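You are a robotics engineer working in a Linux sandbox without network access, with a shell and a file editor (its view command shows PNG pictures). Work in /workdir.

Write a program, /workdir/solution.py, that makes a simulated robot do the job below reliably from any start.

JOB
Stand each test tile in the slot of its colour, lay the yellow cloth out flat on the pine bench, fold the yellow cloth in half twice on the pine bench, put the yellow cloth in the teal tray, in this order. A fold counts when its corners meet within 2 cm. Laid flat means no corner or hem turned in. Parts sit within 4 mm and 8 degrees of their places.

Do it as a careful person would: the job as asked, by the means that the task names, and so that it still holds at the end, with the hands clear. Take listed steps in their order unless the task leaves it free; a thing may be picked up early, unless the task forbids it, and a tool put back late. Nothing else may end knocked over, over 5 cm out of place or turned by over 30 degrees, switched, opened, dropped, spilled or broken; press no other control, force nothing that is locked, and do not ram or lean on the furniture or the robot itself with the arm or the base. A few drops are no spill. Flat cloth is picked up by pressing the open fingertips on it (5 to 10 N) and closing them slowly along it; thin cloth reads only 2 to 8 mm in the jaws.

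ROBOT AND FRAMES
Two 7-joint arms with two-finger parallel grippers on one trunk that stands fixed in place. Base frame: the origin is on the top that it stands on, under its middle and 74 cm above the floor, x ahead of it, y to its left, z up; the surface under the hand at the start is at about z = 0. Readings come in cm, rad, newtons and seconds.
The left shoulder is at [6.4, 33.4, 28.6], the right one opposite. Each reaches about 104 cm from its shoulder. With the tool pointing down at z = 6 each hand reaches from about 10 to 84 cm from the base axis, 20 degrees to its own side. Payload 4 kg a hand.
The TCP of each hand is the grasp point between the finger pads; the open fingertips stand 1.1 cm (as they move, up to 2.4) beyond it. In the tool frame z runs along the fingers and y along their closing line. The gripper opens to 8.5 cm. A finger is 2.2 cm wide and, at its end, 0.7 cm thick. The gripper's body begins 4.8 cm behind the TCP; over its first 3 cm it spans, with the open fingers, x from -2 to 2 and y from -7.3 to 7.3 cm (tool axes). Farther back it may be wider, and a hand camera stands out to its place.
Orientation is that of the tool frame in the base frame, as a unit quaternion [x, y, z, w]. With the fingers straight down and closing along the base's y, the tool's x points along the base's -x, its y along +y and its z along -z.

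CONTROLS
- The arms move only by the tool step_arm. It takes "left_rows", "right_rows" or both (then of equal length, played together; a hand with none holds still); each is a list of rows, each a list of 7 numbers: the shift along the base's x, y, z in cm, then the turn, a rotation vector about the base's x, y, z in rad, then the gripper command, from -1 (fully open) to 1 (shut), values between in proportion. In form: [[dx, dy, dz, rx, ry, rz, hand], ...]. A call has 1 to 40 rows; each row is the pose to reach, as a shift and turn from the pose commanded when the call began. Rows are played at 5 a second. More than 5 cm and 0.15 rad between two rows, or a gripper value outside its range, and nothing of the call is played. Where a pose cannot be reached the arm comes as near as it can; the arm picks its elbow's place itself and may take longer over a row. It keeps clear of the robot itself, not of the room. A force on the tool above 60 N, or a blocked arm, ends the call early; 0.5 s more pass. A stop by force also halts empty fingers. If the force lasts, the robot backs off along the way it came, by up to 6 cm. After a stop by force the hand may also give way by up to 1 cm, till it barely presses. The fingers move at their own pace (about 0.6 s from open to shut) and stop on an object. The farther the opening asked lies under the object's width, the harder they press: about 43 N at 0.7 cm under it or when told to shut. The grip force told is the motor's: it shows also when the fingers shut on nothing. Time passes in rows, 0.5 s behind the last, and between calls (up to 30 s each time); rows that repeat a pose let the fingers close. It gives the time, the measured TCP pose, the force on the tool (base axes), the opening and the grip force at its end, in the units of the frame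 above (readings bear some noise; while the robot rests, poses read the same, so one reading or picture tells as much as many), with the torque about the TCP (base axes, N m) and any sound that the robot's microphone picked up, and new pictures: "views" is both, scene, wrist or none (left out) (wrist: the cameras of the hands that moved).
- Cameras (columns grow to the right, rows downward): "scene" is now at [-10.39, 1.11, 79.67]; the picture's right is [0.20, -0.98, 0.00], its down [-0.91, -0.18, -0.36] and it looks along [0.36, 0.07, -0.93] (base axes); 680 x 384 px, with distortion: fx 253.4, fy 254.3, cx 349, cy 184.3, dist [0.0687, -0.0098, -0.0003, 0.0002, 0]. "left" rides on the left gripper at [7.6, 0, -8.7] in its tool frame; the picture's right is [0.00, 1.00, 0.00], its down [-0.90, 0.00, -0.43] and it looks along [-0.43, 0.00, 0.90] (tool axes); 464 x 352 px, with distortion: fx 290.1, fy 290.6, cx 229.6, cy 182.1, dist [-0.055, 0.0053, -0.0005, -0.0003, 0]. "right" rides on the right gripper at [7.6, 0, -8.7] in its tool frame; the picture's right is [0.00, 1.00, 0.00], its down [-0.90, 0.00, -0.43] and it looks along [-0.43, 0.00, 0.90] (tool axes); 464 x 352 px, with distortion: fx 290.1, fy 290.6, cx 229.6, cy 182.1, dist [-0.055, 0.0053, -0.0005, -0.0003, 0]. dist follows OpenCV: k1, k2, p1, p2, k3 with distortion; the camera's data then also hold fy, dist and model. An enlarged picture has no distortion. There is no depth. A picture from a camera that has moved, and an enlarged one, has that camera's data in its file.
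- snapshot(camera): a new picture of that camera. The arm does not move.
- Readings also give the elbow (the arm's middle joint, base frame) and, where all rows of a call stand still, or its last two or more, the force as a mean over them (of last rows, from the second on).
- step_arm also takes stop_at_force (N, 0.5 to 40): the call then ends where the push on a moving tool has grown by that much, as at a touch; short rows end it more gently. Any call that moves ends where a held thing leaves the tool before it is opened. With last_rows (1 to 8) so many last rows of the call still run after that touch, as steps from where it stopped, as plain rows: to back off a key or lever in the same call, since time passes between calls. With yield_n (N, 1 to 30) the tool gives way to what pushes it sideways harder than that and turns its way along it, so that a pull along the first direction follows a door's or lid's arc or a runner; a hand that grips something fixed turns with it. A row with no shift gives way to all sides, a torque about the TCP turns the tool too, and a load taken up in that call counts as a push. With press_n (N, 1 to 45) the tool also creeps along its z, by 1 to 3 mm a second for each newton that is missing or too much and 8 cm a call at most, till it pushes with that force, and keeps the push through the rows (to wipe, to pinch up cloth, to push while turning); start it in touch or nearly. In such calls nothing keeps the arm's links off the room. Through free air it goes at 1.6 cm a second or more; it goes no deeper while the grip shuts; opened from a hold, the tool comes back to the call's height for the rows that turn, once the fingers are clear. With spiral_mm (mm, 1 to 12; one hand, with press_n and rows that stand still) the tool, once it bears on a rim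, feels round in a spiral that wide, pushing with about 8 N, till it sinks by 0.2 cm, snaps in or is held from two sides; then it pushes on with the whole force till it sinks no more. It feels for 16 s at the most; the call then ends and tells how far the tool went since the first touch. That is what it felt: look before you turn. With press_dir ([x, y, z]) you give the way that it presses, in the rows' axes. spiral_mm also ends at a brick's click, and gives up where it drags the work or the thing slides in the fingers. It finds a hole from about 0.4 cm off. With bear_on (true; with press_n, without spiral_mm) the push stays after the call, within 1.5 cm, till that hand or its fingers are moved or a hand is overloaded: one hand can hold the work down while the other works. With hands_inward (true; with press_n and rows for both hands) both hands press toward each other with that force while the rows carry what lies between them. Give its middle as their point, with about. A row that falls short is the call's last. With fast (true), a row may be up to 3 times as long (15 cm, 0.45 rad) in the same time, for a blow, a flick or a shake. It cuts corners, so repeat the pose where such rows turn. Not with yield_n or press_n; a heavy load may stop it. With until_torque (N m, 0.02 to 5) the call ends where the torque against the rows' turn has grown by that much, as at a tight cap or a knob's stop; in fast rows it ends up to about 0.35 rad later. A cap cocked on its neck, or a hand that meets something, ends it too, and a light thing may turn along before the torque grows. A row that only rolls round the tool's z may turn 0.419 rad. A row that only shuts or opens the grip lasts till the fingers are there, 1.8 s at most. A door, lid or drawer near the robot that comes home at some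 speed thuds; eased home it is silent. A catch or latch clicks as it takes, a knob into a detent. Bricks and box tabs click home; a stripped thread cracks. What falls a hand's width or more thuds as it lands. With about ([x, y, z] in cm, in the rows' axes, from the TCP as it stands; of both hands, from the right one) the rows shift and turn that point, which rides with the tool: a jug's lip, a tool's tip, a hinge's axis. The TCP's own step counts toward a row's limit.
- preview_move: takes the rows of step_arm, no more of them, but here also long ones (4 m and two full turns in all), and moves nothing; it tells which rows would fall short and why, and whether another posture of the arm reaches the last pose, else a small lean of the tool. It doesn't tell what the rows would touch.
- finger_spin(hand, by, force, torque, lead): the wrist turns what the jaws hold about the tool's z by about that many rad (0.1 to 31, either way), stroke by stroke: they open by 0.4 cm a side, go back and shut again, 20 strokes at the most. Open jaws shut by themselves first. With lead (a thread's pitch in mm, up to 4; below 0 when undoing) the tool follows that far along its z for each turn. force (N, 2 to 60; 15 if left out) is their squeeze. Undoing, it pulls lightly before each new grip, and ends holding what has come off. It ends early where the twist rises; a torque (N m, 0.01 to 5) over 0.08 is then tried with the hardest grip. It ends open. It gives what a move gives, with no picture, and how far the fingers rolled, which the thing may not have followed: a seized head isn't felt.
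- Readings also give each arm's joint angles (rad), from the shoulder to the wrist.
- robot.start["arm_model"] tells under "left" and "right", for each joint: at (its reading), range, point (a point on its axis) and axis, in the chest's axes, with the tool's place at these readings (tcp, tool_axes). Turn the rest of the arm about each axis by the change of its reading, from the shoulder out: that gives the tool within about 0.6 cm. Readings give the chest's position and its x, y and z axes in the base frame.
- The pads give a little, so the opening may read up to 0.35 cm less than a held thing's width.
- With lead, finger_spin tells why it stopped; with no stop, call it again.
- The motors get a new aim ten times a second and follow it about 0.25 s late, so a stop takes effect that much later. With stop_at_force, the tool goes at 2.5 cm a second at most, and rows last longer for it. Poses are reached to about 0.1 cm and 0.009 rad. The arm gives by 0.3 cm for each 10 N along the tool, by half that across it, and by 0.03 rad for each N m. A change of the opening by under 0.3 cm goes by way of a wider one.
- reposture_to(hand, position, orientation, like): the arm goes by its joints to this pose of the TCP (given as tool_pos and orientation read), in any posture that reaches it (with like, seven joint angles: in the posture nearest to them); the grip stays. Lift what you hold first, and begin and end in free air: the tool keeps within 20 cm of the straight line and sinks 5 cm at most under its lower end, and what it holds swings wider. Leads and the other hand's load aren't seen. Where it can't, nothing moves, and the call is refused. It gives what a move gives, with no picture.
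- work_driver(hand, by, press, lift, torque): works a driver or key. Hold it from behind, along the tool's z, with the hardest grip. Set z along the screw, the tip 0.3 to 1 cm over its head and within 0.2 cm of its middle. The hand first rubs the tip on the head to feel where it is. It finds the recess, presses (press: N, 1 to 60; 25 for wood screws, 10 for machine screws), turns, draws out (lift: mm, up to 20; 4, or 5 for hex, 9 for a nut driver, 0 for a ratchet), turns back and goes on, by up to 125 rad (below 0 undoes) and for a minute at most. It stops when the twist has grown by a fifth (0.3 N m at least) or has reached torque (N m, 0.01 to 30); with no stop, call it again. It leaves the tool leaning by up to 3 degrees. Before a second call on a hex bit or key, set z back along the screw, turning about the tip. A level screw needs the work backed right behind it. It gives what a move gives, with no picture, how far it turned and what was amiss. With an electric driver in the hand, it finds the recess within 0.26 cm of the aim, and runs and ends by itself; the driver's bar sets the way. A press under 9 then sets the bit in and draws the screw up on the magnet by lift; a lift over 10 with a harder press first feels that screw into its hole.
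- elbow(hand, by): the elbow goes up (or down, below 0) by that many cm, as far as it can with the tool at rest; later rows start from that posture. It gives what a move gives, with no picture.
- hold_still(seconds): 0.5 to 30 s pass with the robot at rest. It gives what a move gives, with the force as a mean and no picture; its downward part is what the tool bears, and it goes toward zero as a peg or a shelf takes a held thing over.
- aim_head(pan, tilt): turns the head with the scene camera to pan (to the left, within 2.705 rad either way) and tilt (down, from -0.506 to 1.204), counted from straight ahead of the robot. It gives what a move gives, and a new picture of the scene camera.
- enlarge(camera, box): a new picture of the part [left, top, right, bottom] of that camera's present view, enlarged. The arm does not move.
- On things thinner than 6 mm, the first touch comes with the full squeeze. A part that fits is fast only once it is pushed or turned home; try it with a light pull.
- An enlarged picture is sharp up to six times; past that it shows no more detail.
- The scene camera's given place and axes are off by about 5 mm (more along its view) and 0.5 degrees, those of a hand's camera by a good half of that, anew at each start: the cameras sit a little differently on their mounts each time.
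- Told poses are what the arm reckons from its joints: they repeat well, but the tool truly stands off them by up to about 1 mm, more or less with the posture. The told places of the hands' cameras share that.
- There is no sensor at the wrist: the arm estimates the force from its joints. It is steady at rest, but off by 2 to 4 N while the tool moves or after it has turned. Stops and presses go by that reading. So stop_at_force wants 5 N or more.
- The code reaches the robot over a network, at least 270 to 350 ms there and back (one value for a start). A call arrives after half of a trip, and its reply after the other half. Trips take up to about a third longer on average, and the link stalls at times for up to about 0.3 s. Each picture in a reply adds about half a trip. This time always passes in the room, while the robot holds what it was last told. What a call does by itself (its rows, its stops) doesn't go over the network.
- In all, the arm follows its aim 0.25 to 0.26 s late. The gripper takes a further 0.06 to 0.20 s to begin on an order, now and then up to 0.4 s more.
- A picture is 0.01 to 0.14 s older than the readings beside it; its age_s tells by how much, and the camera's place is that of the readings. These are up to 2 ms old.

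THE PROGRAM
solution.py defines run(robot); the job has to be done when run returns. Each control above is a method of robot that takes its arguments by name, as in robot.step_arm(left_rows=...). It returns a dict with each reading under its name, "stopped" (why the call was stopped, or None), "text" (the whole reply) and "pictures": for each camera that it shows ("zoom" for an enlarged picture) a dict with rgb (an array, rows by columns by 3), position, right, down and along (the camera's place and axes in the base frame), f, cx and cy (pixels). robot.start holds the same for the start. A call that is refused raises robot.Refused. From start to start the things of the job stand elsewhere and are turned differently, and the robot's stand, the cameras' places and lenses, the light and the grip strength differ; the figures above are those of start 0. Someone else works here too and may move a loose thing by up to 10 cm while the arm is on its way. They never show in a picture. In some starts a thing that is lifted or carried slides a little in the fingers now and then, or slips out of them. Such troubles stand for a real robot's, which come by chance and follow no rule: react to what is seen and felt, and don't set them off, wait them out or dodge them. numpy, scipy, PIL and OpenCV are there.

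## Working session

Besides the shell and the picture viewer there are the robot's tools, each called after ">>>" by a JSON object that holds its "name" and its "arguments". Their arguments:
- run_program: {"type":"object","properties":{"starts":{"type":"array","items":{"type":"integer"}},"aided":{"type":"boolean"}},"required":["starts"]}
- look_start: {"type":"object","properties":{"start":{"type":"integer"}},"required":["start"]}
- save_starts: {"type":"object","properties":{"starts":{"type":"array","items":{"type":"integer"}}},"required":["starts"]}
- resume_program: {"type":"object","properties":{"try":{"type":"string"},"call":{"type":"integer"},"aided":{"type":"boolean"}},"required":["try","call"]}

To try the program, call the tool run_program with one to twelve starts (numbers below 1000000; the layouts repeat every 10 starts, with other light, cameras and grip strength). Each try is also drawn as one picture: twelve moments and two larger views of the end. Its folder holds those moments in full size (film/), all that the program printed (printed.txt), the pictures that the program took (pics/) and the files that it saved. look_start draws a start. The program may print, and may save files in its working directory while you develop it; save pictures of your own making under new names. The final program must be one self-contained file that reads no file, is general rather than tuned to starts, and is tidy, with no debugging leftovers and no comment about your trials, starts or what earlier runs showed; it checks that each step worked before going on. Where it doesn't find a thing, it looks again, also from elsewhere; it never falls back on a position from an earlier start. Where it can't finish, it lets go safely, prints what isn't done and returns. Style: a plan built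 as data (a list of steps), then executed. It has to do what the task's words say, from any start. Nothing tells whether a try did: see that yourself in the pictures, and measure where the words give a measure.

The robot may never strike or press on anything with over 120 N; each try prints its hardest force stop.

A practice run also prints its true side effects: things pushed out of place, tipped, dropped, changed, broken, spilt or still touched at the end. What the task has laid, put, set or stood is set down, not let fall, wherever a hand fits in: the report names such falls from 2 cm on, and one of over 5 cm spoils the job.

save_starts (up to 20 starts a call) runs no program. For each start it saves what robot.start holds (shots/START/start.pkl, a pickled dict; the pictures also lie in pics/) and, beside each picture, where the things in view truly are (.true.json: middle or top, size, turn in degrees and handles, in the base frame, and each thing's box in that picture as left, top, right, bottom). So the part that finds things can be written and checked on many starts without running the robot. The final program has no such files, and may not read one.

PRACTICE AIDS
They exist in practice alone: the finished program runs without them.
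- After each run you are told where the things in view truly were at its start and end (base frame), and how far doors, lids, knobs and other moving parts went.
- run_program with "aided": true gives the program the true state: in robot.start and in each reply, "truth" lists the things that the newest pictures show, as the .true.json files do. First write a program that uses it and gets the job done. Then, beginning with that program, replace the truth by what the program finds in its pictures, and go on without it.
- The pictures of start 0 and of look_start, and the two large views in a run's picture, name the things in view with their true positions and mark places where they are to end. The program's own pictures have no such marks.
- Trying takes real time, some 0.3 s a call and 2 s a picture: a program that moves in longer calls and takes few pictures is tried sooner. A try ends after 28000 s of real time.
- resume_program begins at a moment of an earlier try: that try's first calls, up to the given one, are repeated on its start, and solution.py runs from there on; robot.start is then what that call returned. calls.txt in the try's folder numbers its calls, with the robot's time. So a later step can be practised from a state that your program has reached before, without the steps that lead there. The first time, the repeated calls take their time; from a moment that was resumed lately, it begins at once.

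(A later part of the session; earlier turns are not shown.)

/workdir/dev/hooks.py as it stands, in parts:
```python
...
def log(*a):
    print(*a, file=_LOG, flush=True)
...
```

```bash
cd /workdir; sed -n 10,80p src/60_cloth.py; cat src/50_job.py; cat dev/x3.py
```

```text
def pinch(job, grips, force, steps, shifts=None, least=0):
    """Press the open fingertips on the cloth, close them along it and raise the ridge a little.

    Tells whether the hands hold cloth, and the right one at least so much."""
    rig, shifts = job.rig, shifts or {hand: np.zeros(2) for hand in grips}
    low = {hand: altered(p, z=p[2] + 0.6 - tip_shortfall(p[6]) + length(p[4:6])) for hand, p in grips.items()}
    if not rig.move(low, step=2.5):
        return False
    shares = np.r_[np.zeros(5), np.linspace(0, 1, steps + 1)]
    rig.press({hand: [altered(p, xy=p[:2] + shifts[hand] * share, gap=p[6] * (1 - share)) for share in shares]
               for hand, p in low.items()}, force)
    rig.move({hand: [altered(rig.aim[hand], z=rig.aim[hand][2] + rise, gap=0) for rise in (0.05, 0.1, 0.15, 0.8, 2.2)]
              for hand in grips}, despite_loss=True)
    return holds(rig, grips) and rig.gap('right') > least


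def unpinch(job, grips):
    """Undo a pinch: press the fingertips on the cloth again and open them along it."""
    rig = job.rig
    if rig.move({hand: altered(rig.aim[hand], z=0.6 + length(rig.aim[hand][4:6])) for hand in grips}, step=1.5, despite_loss=True):
        rig.press({hand: [altered(rig.aim[hand], gap=(p[6] + 1) * share) for share in np.r_[np.zeros(4), np.linspace(0, 1, 8)]]
                   for hand, p in grips.items()}, 8)
    job.let_go(grips)


def scoop(rig, grips, outward):
    """Close the outer fingers on a folded edge and rise with it, so that it stands up in the jaws."""
    def stage(p, closed, rise):
        return altered(p, xy=p[:2] - outward * p[6] * closed / 2, z=p[2] + rise, gap=p[6] * (1 - closed))

    if not rig.move(grips, step=2.5):
        return False
    path = ((0.11, 0), (0.22, 0), (0.33, 0.05), (0.44, 0.25), (0.55, 0.6), (0.66, 0.9), (0.77, 0.9), (0.77, 0.9),
            (0.77, 0.5), (0.77, 0.2), (0.88, 0.2), (1, 0.2), (1, 0.2))
    rig.move({hand: [stage(p, *step) for step in path] for hand, p in grips.items()}, despite_loss=True)
    return holds(rig, grips)


def take(job, patch, grips, slack, **pinching):
    """Hover over the grips and, if the cloth still lies there, pinch it; tell whether the hands hold it."""
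    if not job.hover(grips, patch, slack):
        return False
    if pinch(job, grips, **pinching):
        return True
    unpinch(job, grips)
    return False


def ways_through(stations):
    return {hand: [eased(hand, station[hand]) for station in stations] for hand in stations[0]}


def carry(rig, stations, step=4.0, **options):
    """Move the holding hands through stations, each a pose for every one of them."""
    return rig.move(ways_through(stations), step=step, despite_loss=True, **options)


def swing(start, end, heights):
    """Stations that turn and shift a pair of hands together from start to end."""
    (a, b), (c, d) = ([poses[hand][:2] for hand in HANDS] for poses in (start, end))
    stations = []
    for share, z in zip(np.linspace(0, 1, len(heights)), heights):
        half = toward(heading(a - b) + share * wrap(heading(c - d) - heading(a - b))) / 2
        half *= length(a - b) + share * (length(c - d) - length(a - b))
        middle = (a + b + share * (c + d - a - b)) / 2
        stations.append({hand: altered(start[hand] + share * (end[hand] - start[hand]), middle + side * half, z)
                         for side, hand in zip((1, -1), HANDS)})
    return stations


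# ---------------------------------------------------------------- the bench

WORK_X, SURVEY_HEIGHT, HOVER_Z = 41.0, 54, 8.0
TRAY_HALF, TRAY_RIM_Z, LANE, FINGER_ROOM = 9.5, 2.5, 40, 4.0
THINGS = {'cloth': ('yellow', 0.2, 60), 'tray': ('teal', TRAY_RIM_Z, 120)}


class Job:
    """The robot and what it has learnt about the bench."""

    def __init__(self, robot):
        self.rig = Rig(robot)
        scene = self.rig.picture('scene')
        self.last_seen = {thing: glimpse(scene, colour, z) for thing, (colour, z, _) in THINGS.items()}
        self.tile_hints = [spot for colour in ('red', 'green') if (spot := glimpse(scene, colour, REST_Z)) is not None]
        self.rest = self.tiles_at = self.place = self.tray_home = None
        self.leeway = 0.0  # how much the test for lying flat has been eased

    def aside(self, hand, y):
        """A pose in which the hand leaves the bench round y to the other one."""
        side = OUTWARD[hand][1]
        p = pose([WORK_X + 2, side * max(side * y + 32, 12)], 22, self.rig.aim[hand][3], gap=4)
        easy = easy_yaw(hand, p)
        return eased(hand, altered(p, yaw=np.clip(p[3], easy - 1.6, easy + 1.6)))

    def find(self, thing, yaws=None):
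        """Look at a thing from above, and along the bench if it is not where it was last seen."""
        colour, z, least = THINGS[thing]
        spots = [self.last_seen[thing]] * (self.last_seen[thing] is not None)
        spots += [np.array([WORK_X - 5, y]) for y in (-25, 5, -55)]
        for spot in spots:
            for height in (SURVEY_HEIGHT, SURVEY_HEIGHT, SURVEY_HEIGHT + 6):
                spot = np.array([np.clip(spot[0], 34, 46), spot[1]])
                picture = self.rig.look(spot, height, yaws, self.aside('left', spot[1]))
                patch = Patch(picture, colour, spot, z)
                if patch.area < least:
                    break
                spot = self.last_seen[thing] = patch.middle
                if patch.whole:
                    return patch
        raise Trouble(f'the {thing} is not to be seen')

    def hover(self, grips, patch, slack):
        """Bring the hands over their grips; tell whether the thing still lies as it was seen."""
        goals = {hand: altered(grip, z=HOVER_Z + patch.z) for hand, grip in grips.items()}
        for hand in set(HANDS) - set(grips):
            goals[hand] = self.aside(hand, grips[OTHER[hand]][1])
        self.rig.unwind('right', eased('right', altered(goals['right'], z=TRAVEL_Z + 5)))
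        return (self.rig.travel(goals, hold=1, views='wrist')
                and all(patch.unmoved(self.rig.picture(hand), slack) for hand in grips))

    def hindrance(self, p):
        """Zero where a low hand keeps off the things to the left of the free lane and off the tray's rim."""
        if self.place is None:
            return 0.0
        balls, radii = p[:3] + rotation(p).apply(HAND_BALLS[:, :3]), HAND_BALLS[:, 3]
        overhang = (balls[:, 1] + radii - self.place[1] - LANE / 2)[balls[:, 2] - radii < 12].max(initial=0)
        fingers = p[:2] + np.outer([1, -1], across(toward(p[3])) * (p[6] / 2 + 0.5))
        off_rim = np.abs(np.abs(fingers - self.last_seen['tray']).max(1) - TRAY_HALF).min()
        return 0.3 * overhang + 15 * max(0, 2.2 - off_rim) * (p[2] < TRAY_RIM_Z)

    def let_go(self, hands, gap=4.0):
        aims = {hand: altered(self.rig.aim[hand], gap=max(gap, self.rig.aim[hand][6])) for hand in hands}
        self.rig.move({hand: [p, p, p, altered(p, z=max(p[2], HOVER_Z + 2))] for hand, p in aims.items()},
                      despite_loss=True)


def slide_tray(job, tray, goal):
    """Take the tray by its rim and slide it until its middle is at the goal."""
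    rig = job.rig
    for side in (1, 1, -1, -1):
        middle, axis, _ = tray.rectangle()
        if length(goal - middle) < 1:
            return
        grip = pose(middle + side * across(axis) * (TRAY_HALF - 0.2), 1.0, heading(axis) + PI, gap=3.4)
        if job.hover({'right': grip}, tray, 2.0) and rig.move({'right': grip}, step=2.5):
            rig.move({'right': altered(grip, gap=0)}, hold=2)
            if rig.gap('right') > 0.1:
                end = pose(goal + [0, side * (TRAY_HALF - 0.2)], grip[2])
                arrived = rig.move({'right': end}, step=2.2)
                job.last_seen['tray'] = goal + rig.aim['right'][:2] - end[:2]
                if arrived and rig.gap('right') > 0.1:
                    return job.let_go(['right'], 2.5)
        job.let_go(['right'], 2.5)
        tray = job.find('tray')
    raise Trouble('the tray does not slide')


def make_room(job):
    """Slide the tray to the right until the cloth has room beside it."""
    tray = job.find('tray', [PI])
    home = tray.rectangle()[0]
    others = Patch(tray.picture, 'blue', tray.origin + tray.HALF, 1.0)
    taken = cv2.morphologyEx(np.uint8(others.raw & others.seen), cv2.MORPH_OPEN, disc(4))
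    taken[cv2.dilate(tray.mask, disc(12)) > 0] = 0
    taken = others.origin + np.argwhere(taken)[:, ::-1] * others.CELL
    taken = taken[np.abs(taken[:, 0] - WORK_X) < SIDE / 2]
    if job.rest is not None:
        taken = np.vstack([taken, job.rest.footprint(2.5)])
    high = taken[taken[:, 1] > home[1], 1].min(initial=home[1] + LANE - TRAY_HALF)
    low = taken[taken[:, 1] < home[1], 1].max(initial=-np.inf)
    parked = min(home[1], max(high - LANE - TRAY_HALF, low + TRAY_HALF + 1.5))
    job.place, job.tray_home = np.array([WORK_X, (high + parked + TRAY_HALF) / 2]), home
    slide_tray(job, tray, np.array([home[0], parked]))


def return_tray(job):
    """Slide the tray back to its place, in line with the folded cloth and a finger's room beyond it."""
    packet = job.find('cloth')
    goal = np.array([packet.outline[:, 0].max() + FINGER_ROOM + 1 + TRAY_HALF, packet.middle[1]])
    slide_tray(job, job.find('tray'), np.clip(goal, job.tray_home - [1, 2.5], job.tray_home + [3.3, 2.5]))


_flat = lies_flat
def lies_flat(cloth, slack): return _flat(cloth, slack + 0.35)
_f2 = Job.find
def _capped(self, *a):
    if self.rig.state['t'] > 400: raise Trouble('time cap')
    return _f2(self, *a)
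Job.find = _capped
def trials(job):
    rng = np.random.default_rng(_N[0]); rig = job.rig
    cloth = job.find('cloth'); grips, axis, _, _ = second_crease(job, cloth); side = across(axis)
    c = true_corners(); u = (c[:, :2] - cloth.middle) @ axis
    bottom = _N[1]; ends = [[int(np.flatnonzero((bottom == b) & ((u > 0) == f))[0]) for f in (True, False)] for b in (True, False)]
    design = [(i, f, g) for i in (0.7, 1.5, 2.3, 3.4) for f in (9, 17) for g in (3.9, 4.5)]; rng.shuffle(design)
    width = cloth.rectangle()[2].min()
    for n, (row, (inset, force, gap)) in enumerate(zip((0, 2, -2, 4, -4, 3, -3, 1, -1, 0, 2, -2, 4, -4), design)):
        if rig.state['t'] > 500: return
        c = true_corners()[:, :2]; f, b = c[ends[1]]; axis = unit(f - b); side = across(axis)
        L = lambda c: np.array([(c[e[0], :2] - c[e[1], :2]) @ axis for e in ends])
        fm, bm = (c[[ends[0][k], ends[1][k]]].mean(0) for k in (0, 1))
        along = ((fm + bm) / 2 @ axis if row == 0 else fm @ axis - (6 - row) * 2.3 if row > 0 else bm @ axis + (6 + row) * 2.3)
        hem = f + axis * (along - f @ axis)
        grips = {'left': pose(hem + side * (width - 1.9), 0, heading(side) + PI, side * 0.35, gap), 'right': pose(hem + side * inset, 0, heading(side), gap=gap)}
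        if n == 0: job.hover(grips, cloth, 5)
        else: rig.move({h: altered(p, z=5) for h, p in grips.items()})
        c0 = true_corners(); pinch(job, grips, force, 10); c1 = true_corners()
        k = 0 if row >= 0 else 1
        log('TRIAL', _json.dumps(dict(n=n, row=row, inset=inset, force=force, gap=gap, R=rig.gap('right'), L=rig.gap('left'), gather=(L(c0) - L(c1)).round(1).tolist(), length=L(c0).round(1).tolist(),
            side=round(float(np.mean([(c0[ends[0][j], :2] - c0[ends[1][j], :2]) @ side for j in (0, 1)])), 2), along=round(float((c0[ends[0][k], :2] - c0[ends[1][k], :2]) @ axis), 2))))
        if rig.move({hand: altered(rig.aim[hand], z=0.6 + length(rig.aim[hand][4:6])) for hand in grips}, step=1.5, despite_loss=True):
            rig.press({hand: [altered(rig.aim[hand], gap=(6.5 if n % 2 else 5.4) * share) for share in np.r_[np.zeros(3), np.linspace(0, 1, 8)]] for hand, p in grips.items()}, 8 if n % 4 < 2 else 15)
        rig.move({h: altered(rig.aim[h], z=5) for h in HANDS}, despite_loss=True)
        log('UNDO', n, (L(c0) - L(true_corners())).round(1).tolist())
_N = [0, None]
_run = run
def _first(job, cloth):
    r = first_crease(job, cloth); _N[1] = (true_corners()[:, :2] - cloth.middle) @ r[1] > 0; return r
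def run(robot):
    _N[0] = int(robot.start['pictures']['scene']['rgb'].sum())
    PLAN[:] = [s for s in PLAN[:8] if 'slot' not in s[0]] + [('fold', fold, (_first, WHOLE, STRIP, 0.1), SPREAD), ('trials', trials, (), None)]
    log([s[0] for s in PLAN])
    try: _run(robot)
    except Exception: log(_tb.format_exc())
```

```bash
cd /workdir; cat dev/hooks.py; grep -n "press_n" runs/040_start56/calls.txt | tail -5 | cut -c1-300; sed -n 50,75p runs/040_start56/calls.txt | cut -c1-160
```

```text
# ---- dev hooks
import json as _json, traceback as _tb, time as _time
_LOG = open('log.txt', 'w')
def log(*a):
    print(*a, file=_LOG, flush=True)
_TRUTH = {}
def true_corners():
    t = _TRUTH.get('yellow cloth'); return np.array(t['own_corners']) if t else None
def cloth_text():
    t = _TRUTH.get('yellow cloth')
    if not t: return ''
    c = np.array(t['own_corners']); d = lambda i, j: np.linalg.norm(c[i] - c[j])
    return 'open %.2f sides %s diag %.1f %.1f z %s' % (t['lies_open'], [round(float(d(i, (i + 1) % 4)), 1) for i in range(4)], d(0, 2), d(1, 3), c[:, 2].tolist())
_call = Rig.call
def _logged(self, control, **k):
    try: r = _call(self, control, **k)
    except self.robot.Refused as e: log('REFUSED', control, str(e)[:200]); raise
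    self.n = getattr(self, 'n', 0) + 1
    if control == 'preview_move':
        log('   > preview', self.n, r['text'][:330].replace('\n', ' | ')); return r
    for t in r.get('truth') or []:
        old = _TRUTH.get(t['name']); _TRUTH[t['name']] = t
        if old and 'centre' in t and t['name'] != 'yellow cloth' and (length(np.subtract(t['centre'], old['centre'])) > 0.15 or t.get('tilt') != old.get('tilt')):
            log('      moved', t['name'], old['centre'], '->', t['centre'], t.get('yaw'), t.get('tilt'))
    who = [f.name for f in _tb.extract_stack() if f.name not in ('_logged', 'press', 'play', 'move', 'travel', 'wrapper', '<module>', '<lambda>')][-2:]
    c = true_corners()
    log('#%d %.1f' % (self.n, self.state['t']), '/'.join(who), *['%s%s g%.2f F%.0f' % (h[0], (self.measured(h)[:6].round(2)).tolist(), self.gap(h), self.state[h + '_wrist_force'][2]) for h in HANDS if h + '_rows' in k],
        c.tolist() if c is not None and who[-1] in ('pinch', 'unpinch', 'carry', 'release', 'stow', 'look', 'tug', 'draw_into_tray', 'scoop', 'untuck', 'stroke') else '', 'STOP ' + r['stopped'][:200] if r.get('stopped') else '')
    for h in HANDS:
        q, e = self.state[h + '_joint angles'], np.array(self.state[h + '_elbow'])
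        off = length(e - arm_points(h, self.aim[h])[0][9])
        if control == 'reposture_to' and h == k['hand']: log('      REPO', np.round(q, 1).tolist(), e.round().tolist(), np.round(k['like'], 1).tolist(), self.measured(h).round(1).tolist())
        if h + '_rows' in k and (abs(q[0]) > 2.3 or abs(q[2]) > 2.3 or abs(q[4]) > 2.3 or e[0] < 0 or r.get('stopped')): log('      POST', h, np.round(q, 1).tolist(), e.round().tolist())
    if 'short' in (r.get('text') or '') or 'spiral_mm' in k: log('      TEXT', [l for l in r['text'].split('\n') if 'short' in l], [np.round(self.state[h + '_elbow']).tolist() for h in HANDS])
    return r
Rig.call = _logged
_find = Job.find
def _found(self, thing, yaws=None):
    p = _find(self, thing, yaws); r = p.rectangle()
    if thing == 'cloth':
        self.k = getattr(self, 'k', 0) + 1
        cv2.imwrite('c%02d.png' % self.k, draw_patch(p.picture, p, true=true_corners(), half=22))
        log('== cloth', self.k, 't', self.rig.state['t'], r[0].round(1), r[2].round(1), 'misfit', np.round([Quadrangle(p).bluntness, Quadrangle(p).waviness], 2), cloth_text())
    else: log('== tray', r[0].round(2), round(np.degrees(heading(r[1])), 1), r[2].round(1), _TRUTH.get('teal tray', {}).get('centre'), _TRUTH.get('teal tray', {}).get('yaw'))
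    return p
Job.find = _found
def _spy(name, show):
    f = globals()[name]
    def wrapper(*a, **k):
        t0 = _time.process_time(); r = f(*a, **k); log('   >', name, show(r, *a), '(%.1fs)' % (_time.process_time() - t0)); return r
    globals()[name] = wrapper
_spy('tile_in', lambda t, p, c, *a: (c, t and (t.middle.round(2).tolist(), round(float(np.degrees(t.angle % PI)), 1), t.top), [_TRUTH.get(c + ' test tile', {}).get(k) for k in ('centre', 'yaw', 'tilt')]))
_spy('rest_in', lambda r, *a: (r and (r[0].middle.round(2).tolist(), round(float(np.degrees(r[0].angle)), 1), len(r[1])), [_TRUTH.get('curing rest', {}).get(k) for k in ('centre', 'yaw')]))
_spy('camera_error', lambda r, *a: r if r is None else r.round(4).tolist())
_spy('rest_unmoved', lambda r, *a: r)
_un = Patch.unmoved
def _unm(self, p, slack):
    r = _un(self, p, slack)
    if not r: log('   > MOVED?', self.colour)
    return r
Patch.unmoved = _unm
50 155.7 s step_arm
51 158.0 s step_arm
52 161.5 s step_arm
53 162.8 s step_arm
54 166.5 s step_arm
55 171.9 s reposture_to
56 176.3 s step_arm
57 178.5 s step_arm
58 184.6 s step_arm
59 186.5 s step_arm
60 190.4 s step_arm
61 196.0 s step_arm
62 199.0 s step_arm
63 202.9 s step_arm
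64 205.2 s step_arm
65 209.8 s step_arm
66 212.0 s step_arm
67 223.5 s step_arm
68 225.4 s step_arm
69 226.5 s step_arm
70 229.8 s step_arm
71 231.8 s step_arm
72 233.1 s step_arm
73 234.7 s step_arm
74 245.5 s step_arm
75 248.6 s step_arm
```

```bash
cd /workdir; cat > dev/t22.py <<'E'
import re,glob,json,sys
for d in sorted(glob.glob('runs/040_*')):
    L=open(d+'/log.txt').read().split('\n')
    for i,l in enumerate(L):
        if l.startswith('TRIAL'):
            t=json.loads(l[6:]); P=[x for x in L[max(0,i-12):i] if x.startswith('#')][-3:]
            f=lambda x:(float(x.split()[1]),)+tuple(map(float,re.search(r' r\[[^,]*,[^,]*, ([-\d.]+).*?\] g([-\d.]+) F([-\d]+)',x).groups()))
            a,b,c=map(f,P)
            print(d[-2:],t['n'],'row',t['row'],'in',t['inset'],'F',t['force'],'g',t['gap'],'| dur %.1f z0 %.2f F0 %d | z %.2f g %.2f F %d | R %.2f L %.2f'%(b[0]-a[0],a[1],a[3],b[1],b[2],b[3],t['R'],t['L']),'gather B,T',t['gather'],'side',t['side'],'along',t['along'])
E
python3 dev/t22.py; grep -n "^#6[5-9] \|^#7[0-2] " runs/040_start56/log.txt | cut -c1-330
```

```text
49 0 row 0 in 3.4 F 17 g 4.5 | dur 4.0 z0 0.35 F0 0 | z 0.15 g 2.64 F 0 | R 0.15 L 0.21 gather B,T [1.6, 3.6] side 0.04 along 0.42
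49 1 row 2 in 1.5 F 17 g 3.9 | dur 9.0 z0 0.35 F0 -2 | z 0.19 g 0.21 F 17 | R 0.21 L 0.21 gather B,T [2.5, 3.6] side 0.03 along 1.15
49 2 row -2 in 1.5 F 9 g 3.9 | dur 9.2 z0 0.44 F0 0 | z 0.19 g 0.21 F 9 | R 0.21 L 0.15 gather B,T [0.8, 2.3] side 0.46 along -0.78
49 3 row 4 in 3.4 F 17 g 3.9 | dur 9.2 z0 0.36 F0 0 | z 0.18 g 0.39 F 18 | R 0.15 L 0.24 gather B,T [1.1, 3.4] side 0.78 along 2.11
49 4 row -4 in 0.7 F 9 g 4.5 | dur 9.2 z0 0.34 F0 0 | z 0.21 g 0.33 F 10 | R 0.33 L 0.21 gather B,T [4.0, 3.9] side 1.28 along -0.54
49 5 row 3 in 1.5 F 9 g 4.5 | dur 6.0 z0 0.38 F0 -1 | z 0.17 g 0.21 F 8 | R 0.21 L 0.21 gather B,T [0.3, 1.8] side 1.31 along 2.63
49 6 row -3 in 0.7 F 9 g 3.9 | dur 9.6 z0 0.55 F0 0 | z 0.19 g 0.21 F 7 | R 0.21 L 0.15 gather B,T [0.5, 2.3] side 1.6 along -0.2
52 0 row 0 in 2.3 F 17 g 3.9 | dur 9.1 z0 0.45 F0 2 | z 0.18 g 0.20 F 18 | R 0.16 L 0.24 gather B,T [1.7, 2.6] side 0.2 along -0.9
52 1 row 2 in 0.7 F 17 g 3.9 | dur 9.2 z0 0.45 F0 2 | z 0.16 g 0.24 F 19 | R 0.20 L 0.20 gather B,T [0.9, 3.1] side 0.35 along -0.55
52 2 row -2 in 1.5 F 9 g 4.5 | dur 9.2 z0 0.35 F0 0 | z 0.16 g 0.20 F 9 | R 0.20 L 0.29 gather B,T [1.5, 2.2] side 0.48 along -1.71
52 3 row 4 in 3.4 F 9 g 4.5 | dur 9.2 z0 0.43 F0 1 | z 0.15 g 0.20 F 10 | R 0.20 L 0.20 gather B,T [0.8, 3.1] side 0.39 along 0.01
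52 4 row -4 in 3.4 F 9 g 3.9 | dur 6.2 z0 0.45 F0 0 | z 0.17 g 0.20 F 7 | R 0.20 L 0.24 gather B,T [0.2, 2.2] side 0.49 along -1.9
53 0 row 0 in 3.4 F 9 g 3.9 | dur 9.0 z0 0.47 F0 2 | z 0.17 g 0.19 F 11 | R 0.19 L 0.00 gather B,T [0.7, 6.2] side -0.16 along 0.88
53 1 row 2 in 3.4 F 17 g 3.9 | dur 9.0 z0 0.46 F0 3 | z 0.16 g 0.43 F 19 | R 0.19 L 0.07 gather B,T [0.6, 4.4] side 1.25 along 1.94
53 2 row -2 in 2.3 F 9 g 4.5 | dur 9.1 z0 0.37 F0 2 | z 0.18 g 0.31 F 11 | R 0.19 L 0.17 gather B,T [1.4, 4.6] side -0.2 along -2.26
53 3 row 4 in 1.5 F 17 g 3.9 | dur 2.4 z0 0.47 F0 1 | z 0.14 g 3.24 F 3 | R 0.17 L 0.00 gather B,T [0.0, 0.7] side 0.59 along 2.19
54 0 row 0 in 3.4 F 17 g 4.5 | dur 9.3 z0 0.32 F0 1 | z 0.17 g 0.64 F 19 | R 0.20 L 0.24 gather B,T [4.6, 4.2] side 0.16 along 0.08
54 1 row 2 in 2.3 F 17 g 4.5 | dur 9.1 z0 0.39 F0 3 | z 0.18 g 0.20 F 19 | R 0.20 L 0.24 gather B,T [1.2, 2.8] side 0.06 along -0.3
54 2 row -2 in 0.7 F 9 g 4.5 | dur 2.1 z0 0.22 F0 11 | z 1.82 g 0.20 F 2 | R 0.20 L 0.00 gather B,T [1.1, 3.9] side 0.04 along -0.71
54 3 row 4 in 0.7 F 17 g 3.9 | dur 2.3 z0 5.38 F0 0 | z 5.00 g 3.87 F 0 | R 3.87 L 3.87 gather B,T [0.0, 0.0] side 0.41 along 0.28
54 4 row -4 in 1.5 F 17 g 3.9 | dur 9.1 z0 0.41 F0 3 | z 0.20 g 0.24 F 19 | R 0.20 L 0.24 gather B,T [0.6, 2.6] side 0.34 along -0.94
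54 5 row 3 in 3.4 F 9 g 4.5 | dur 10.5 z0 0.40 F0 2 | z 0.19 g 0.29 F 10 | R 0.20 L 0.29 gather B,T [-0.0, 2.0] side 0.65 along 0.28
54 6 row -3 in 2.3 F 9 g 4.5 | dur 9.4 z0 0.39 F0 2 | z 0.19 g 0.29 F 11 | R 0.24 L 0.35 gather B,T [2.2, 2.7] side -0.11 along -1.28
54 7 row 1 in 0.7 F 17 g 4.5 | dur 2.3 z0 0.29 F0 2 | z 0.12 g 3.12 F 10 | R 1.32 L 0.24 gather B,T [2.8, 2.7] side 0.17 along 0.05
55 0 row 0 in 1.5 F 9 g 4.5 | dur 9.9 z0 0.28 F0 3 | z 0.21 g 0.32 F 11 | R 0.21 L 0.25 gather B,T [1.8, 3.9] side 0.23 along 0.81
55 1 row 2 in 1.5 F 17 g 4.5 | dur 9.1 z0 0.37 F0 3 | z 0.23 g 1.20 F 20 | R 1.16 L 0.25 gather B,T [3.3, 3.4] side 0.42 along 1.81
55 2 row -2 in 0.7 F 17 g 4.5 | dur 9.3 z0 0.29 F0 3 | z 0.24 g 0.84 F 20 | R 0.21 L 0.25 gather B,T [2.3, 3.9] side 0.03 along -0.13
55 3 row 4 in 0.7 F 17 g 3.9 | dur 9.7 z0 0.46 F0 2 | z 0.22 g 0.68 F 19 | R 0.21 L 0.36 gather B,T [-0.2, 1.3] side 0.22 along 1.62
55 4 row -4 in 3.4 F 17 g 3.9 | dur 9.2 z0 0.46 F0 3 | z 0.21 g 0.36 F 20 | R 0.21 L 0.32 gather B,T [0.2, 3.4] side 0.2 along -0.69
55 5 row 3 in 3.4 F 17 g 4.5 | dur 9.6 z0 0.37 F0 3 | z 0.16 g 0.21 F 19 | R 0.21 L 0.25 gather B,T [0.2, 1.6] side 0.78 along 1.55
55 6 row -3 in 0.7 F 9 g 4.5 | dur 10.9 z0 0.37 F0 2 | z 0.22 g 0.47 F 11 | R 0.21 L 0.21 gather B,T [0.5, 2.0] side 0.95 along -1.24
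56 0 row 0 in 2.3 F 17 g 3.9 | dur 11.5 z0 0.42 F0 1 | z 0.19 g 0.27 F 18 | R 0.27 L 0.27 gather B,T [3.5, 4.0] side 0.08 along 0.08
56 1 row 2 in 2.3 F 9 g 4.5 | dur 10.8 z0 0.43 F0 1 | z 0.22 g 0.33 F 13 | R 0.27 L 0.21 gather B,T [3.8, 4.1] side 0.02 along 0.22
56 2 row -2 in 2.3 F 17 g 4.5 | dur 6.7 z0 0.02 F0 2 | z 0.76 g 0.27 F 1 | R 0.27 L 0.00 gather B,T [4.3, 4.3] side 0.06 along -0.34
56 3 row 4 in 1.5 F 17 g 4.5 | dur 2.4 z0 0.17 F0 22 | z 1.32 g 0.27 F -3 | R 0.27 L 0.00 gather B,T [2.3, 2.0] side 0.08 along 0.07
56 4 row -4 in 1.5 F 17 g 3.9 | dur 2.1 z0 0.17 F0 19 | z 1.53 g 0.24 F 0 | R 0.24 L 0.00 gather B,T [-0.3, 1.6] side 0.15 along -0.28
56 5 row 3 in 1.5 F 9 g 4.5 | dur 10.7 z0 0.31 F0 0 | z 0.20 g 0.45 F 11 | R 0.27 L 0.00 gather B,T [3.3, 3.8] side 0.07 along -0.21
56 6 row -3 in 0.7 F 9 g 4.5 | dur 9.3 z0 0.42 F0 1 | z 0.20 g 0.57 F 11 | R 0.21 L 0.21 gather B,T [0.8, 2.2] side 0.0 along -0.14
56 7 row 1 in 3.4 F 17 g 3.9 | dur 15.3 z0 0.44 F0 -1 | z 0.14 g 0.33 F 16 | R 0.27 L 0.24 gather B,T [1.7, 4.4] side 0.0 along 0.07
56 8 row -1 in 2.3 F 9 g 3.9 | dur 5.4 z0 0.51 F0 1 | z 0.19 g 0.15 F 9 | R 0.15 L 0.00 gather B,T [0.8, 1.6] side 0.47 along -1.27
56 9 row 0 in 1.5 F 9 g 3.9 | dur 2.1 z0 0.18 F0 10 | z 0.97 g 0.21 F 0 | R 0.21 L 0.00 gather B,T [0.9, 2.3] side 0.56 along 1.41
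58 0 row 0 in 1.5 F 17 g 3.9 | dur 11.0 z0 0.42 F0 3 | z 0.18 g 0.20 F 20 | R 0.20 L 0.32 gather B,T [0.9, 3.5] side -0.23 along -0.9
58 1 row 2 in 1.5 F 9 g 3.9 | dur 2.8 z0 0.42 F0 3 | z 0.16 g 3.04 F 5 | R 0.16 L 0.24 gather B,T [0.9, 4.6] side -0.04 along -0.04
58 2 row -2 in 2.3 F 9 g 4.5 | dur 10.8 z0 0.36 F0 4 | z 0.20 g 0.32 F 13 | R 0.32 L 0.36 gather B,T [4.8, 4.8] side 0.62 along -1.59
58 3 row 4 in 3.4 F 9 g 4.5 | dur 9.1 z0 0.40 F0 2 | z 0.24 g 0.32 F 11 | R 0.28 L 0.24 gather B,T [4.3, 4.2] side 0.37 along 3.06
58 4 row -4 in 3.4 F 17 g 3.9 | dur 4.7 z0 0.37 F0 3 | z 0.18 g 0.20 F 22 | R 0.20 L 0.24 gather B,T [-0.6, 0.2] side 0.49 along -1.53
58 5 row 3 in 0.7 F 9 g 4.5 | dur 10.6 z0 0.40 F0 2 | z 0.21 g 0.36 F 12 | R 0.36 L 0.24 gather B,T [3.0, 3.8] side 0.69 along 2.78
59 0 row 0 in 2.3 F 9 g 4.5 | dur 2.0 z0 0.20 F0 10 | z 1.61 g 0.24 F 1 | R 0.24 L 0.00 gather B,T [0.9, 4.8] side 1.43 along -0.6
59 1 row 2 in 3.4 F 9 g 3.9 | dur 9.1 z0 0.40 F0 2 | z 0.19 g 0.24 F 11 | R 0.21 L 0.21 gather B,T [0.3, 1.7] side 2.58 along 0.95
59 2 row -2 in 0.7 F 9 g 4.5 | dur 9.6 z0 0.39 F0 1 | z 0.14 g 0.57 F 10 | R 0.21 L 0.27 gather B,T [1.6, 3.9] side 2.38 along -0.85
59 3 row 4 in 0.7 F 9 g 3.9 | dur 9.7 z0 0.40 F0 2 | z 0.21 g 0.27 F 11 | R 0.27 L 0.27 gather B,T [3.7, 3.2] side 2.54 along 0.2
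59 4 row -4 in 3.4 F 17 g 4.5 | dur 9.2 z0 0.34 F0 2 | z 0.18 g 0.81 F 18 | R 0.27 L 0.24 gather B,T [2.4, 2.6] side 2.02 along -1.27
123:#65 209.8 trials/hover l[44.23, -6.52, 8.18, 4.01, 0.22, 0.27] g3.96 F3 r[37.77, -14.23, 8.19, 0.88, 0.0, 0.0] g3.93 F1  
124:#66 212.0 trials/pinch l[44.28, -6.52, 0.75, 4.02, 0.22, 0.27] g3.96 F1 r[37.81, -14.24, 0.42, 0.87, -0.0, 0.0] g3.93 F1 [[46.7, -24.7, 0.1], [46.8, -24.7, 0.1], [26.2, -7.4, 0.3], [25.7, -7.1, 0.5]] 
125:#67 223.5 trials/pinch l[44.0, -7.21, 0.42, 4.01, 0.22, 0.27] g0.33 F20 r[38.1, -14.0, 0.19, 0.87, -0.01, -0.01] g0.27 F18 [[44.8, -23.5, 0.1], [44.9, -23.6, 0.1], [27.5, -8.6, 0.3], [27.3, -8.5, 0.4]] 
126:#68 225.4 trials/pinch l[43.81, -7.09, 1.5, 4.01, 0.23, 0.27] g0.27 F0 r[37.82, -14.16, 1.49, 0.87, -0.0, -0.01] g0.27 F-3 [[44.9, -23.6, 0.1], [45.1, -23.6, 0.1], [27.2, -8.5, 0.3], [27.1, -8.4, 0.4]] 
128:#69 226.5 run/trials l[43.82, -7.04, 0.97, 4.01, 0.23, 0.27] g0.27 F4 r[37.83, -14.21, 0.63, 0.87, -0.0, -0.01] g0.27 F-1  
129:#70 229.8 run/trials l[43.73, -7.32, 0.05, 4.02, 0.22, 0.27] g5.43 F7 r[37.8, -14.17, -0.23, 0.87, 0.0, -0.01] g5.43 F10  
130:#71 231.8 run/trials l[43.54, -7.43, 4.9, 4.02, 0.22, 0.27] g5.37 F2 r[37.81, -14.2, 4.98, 0.87, 0.0, -0.0] g5.37 F-1  
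132:#72 233.1 run/trials l[47.47, -9.33, 4.91, 3.99, 0.23, 0.26] g4.47 F2 r[40.91, -16.97, 4.95, 0.86, 0.0, -0.01] g4.47 F1  
```

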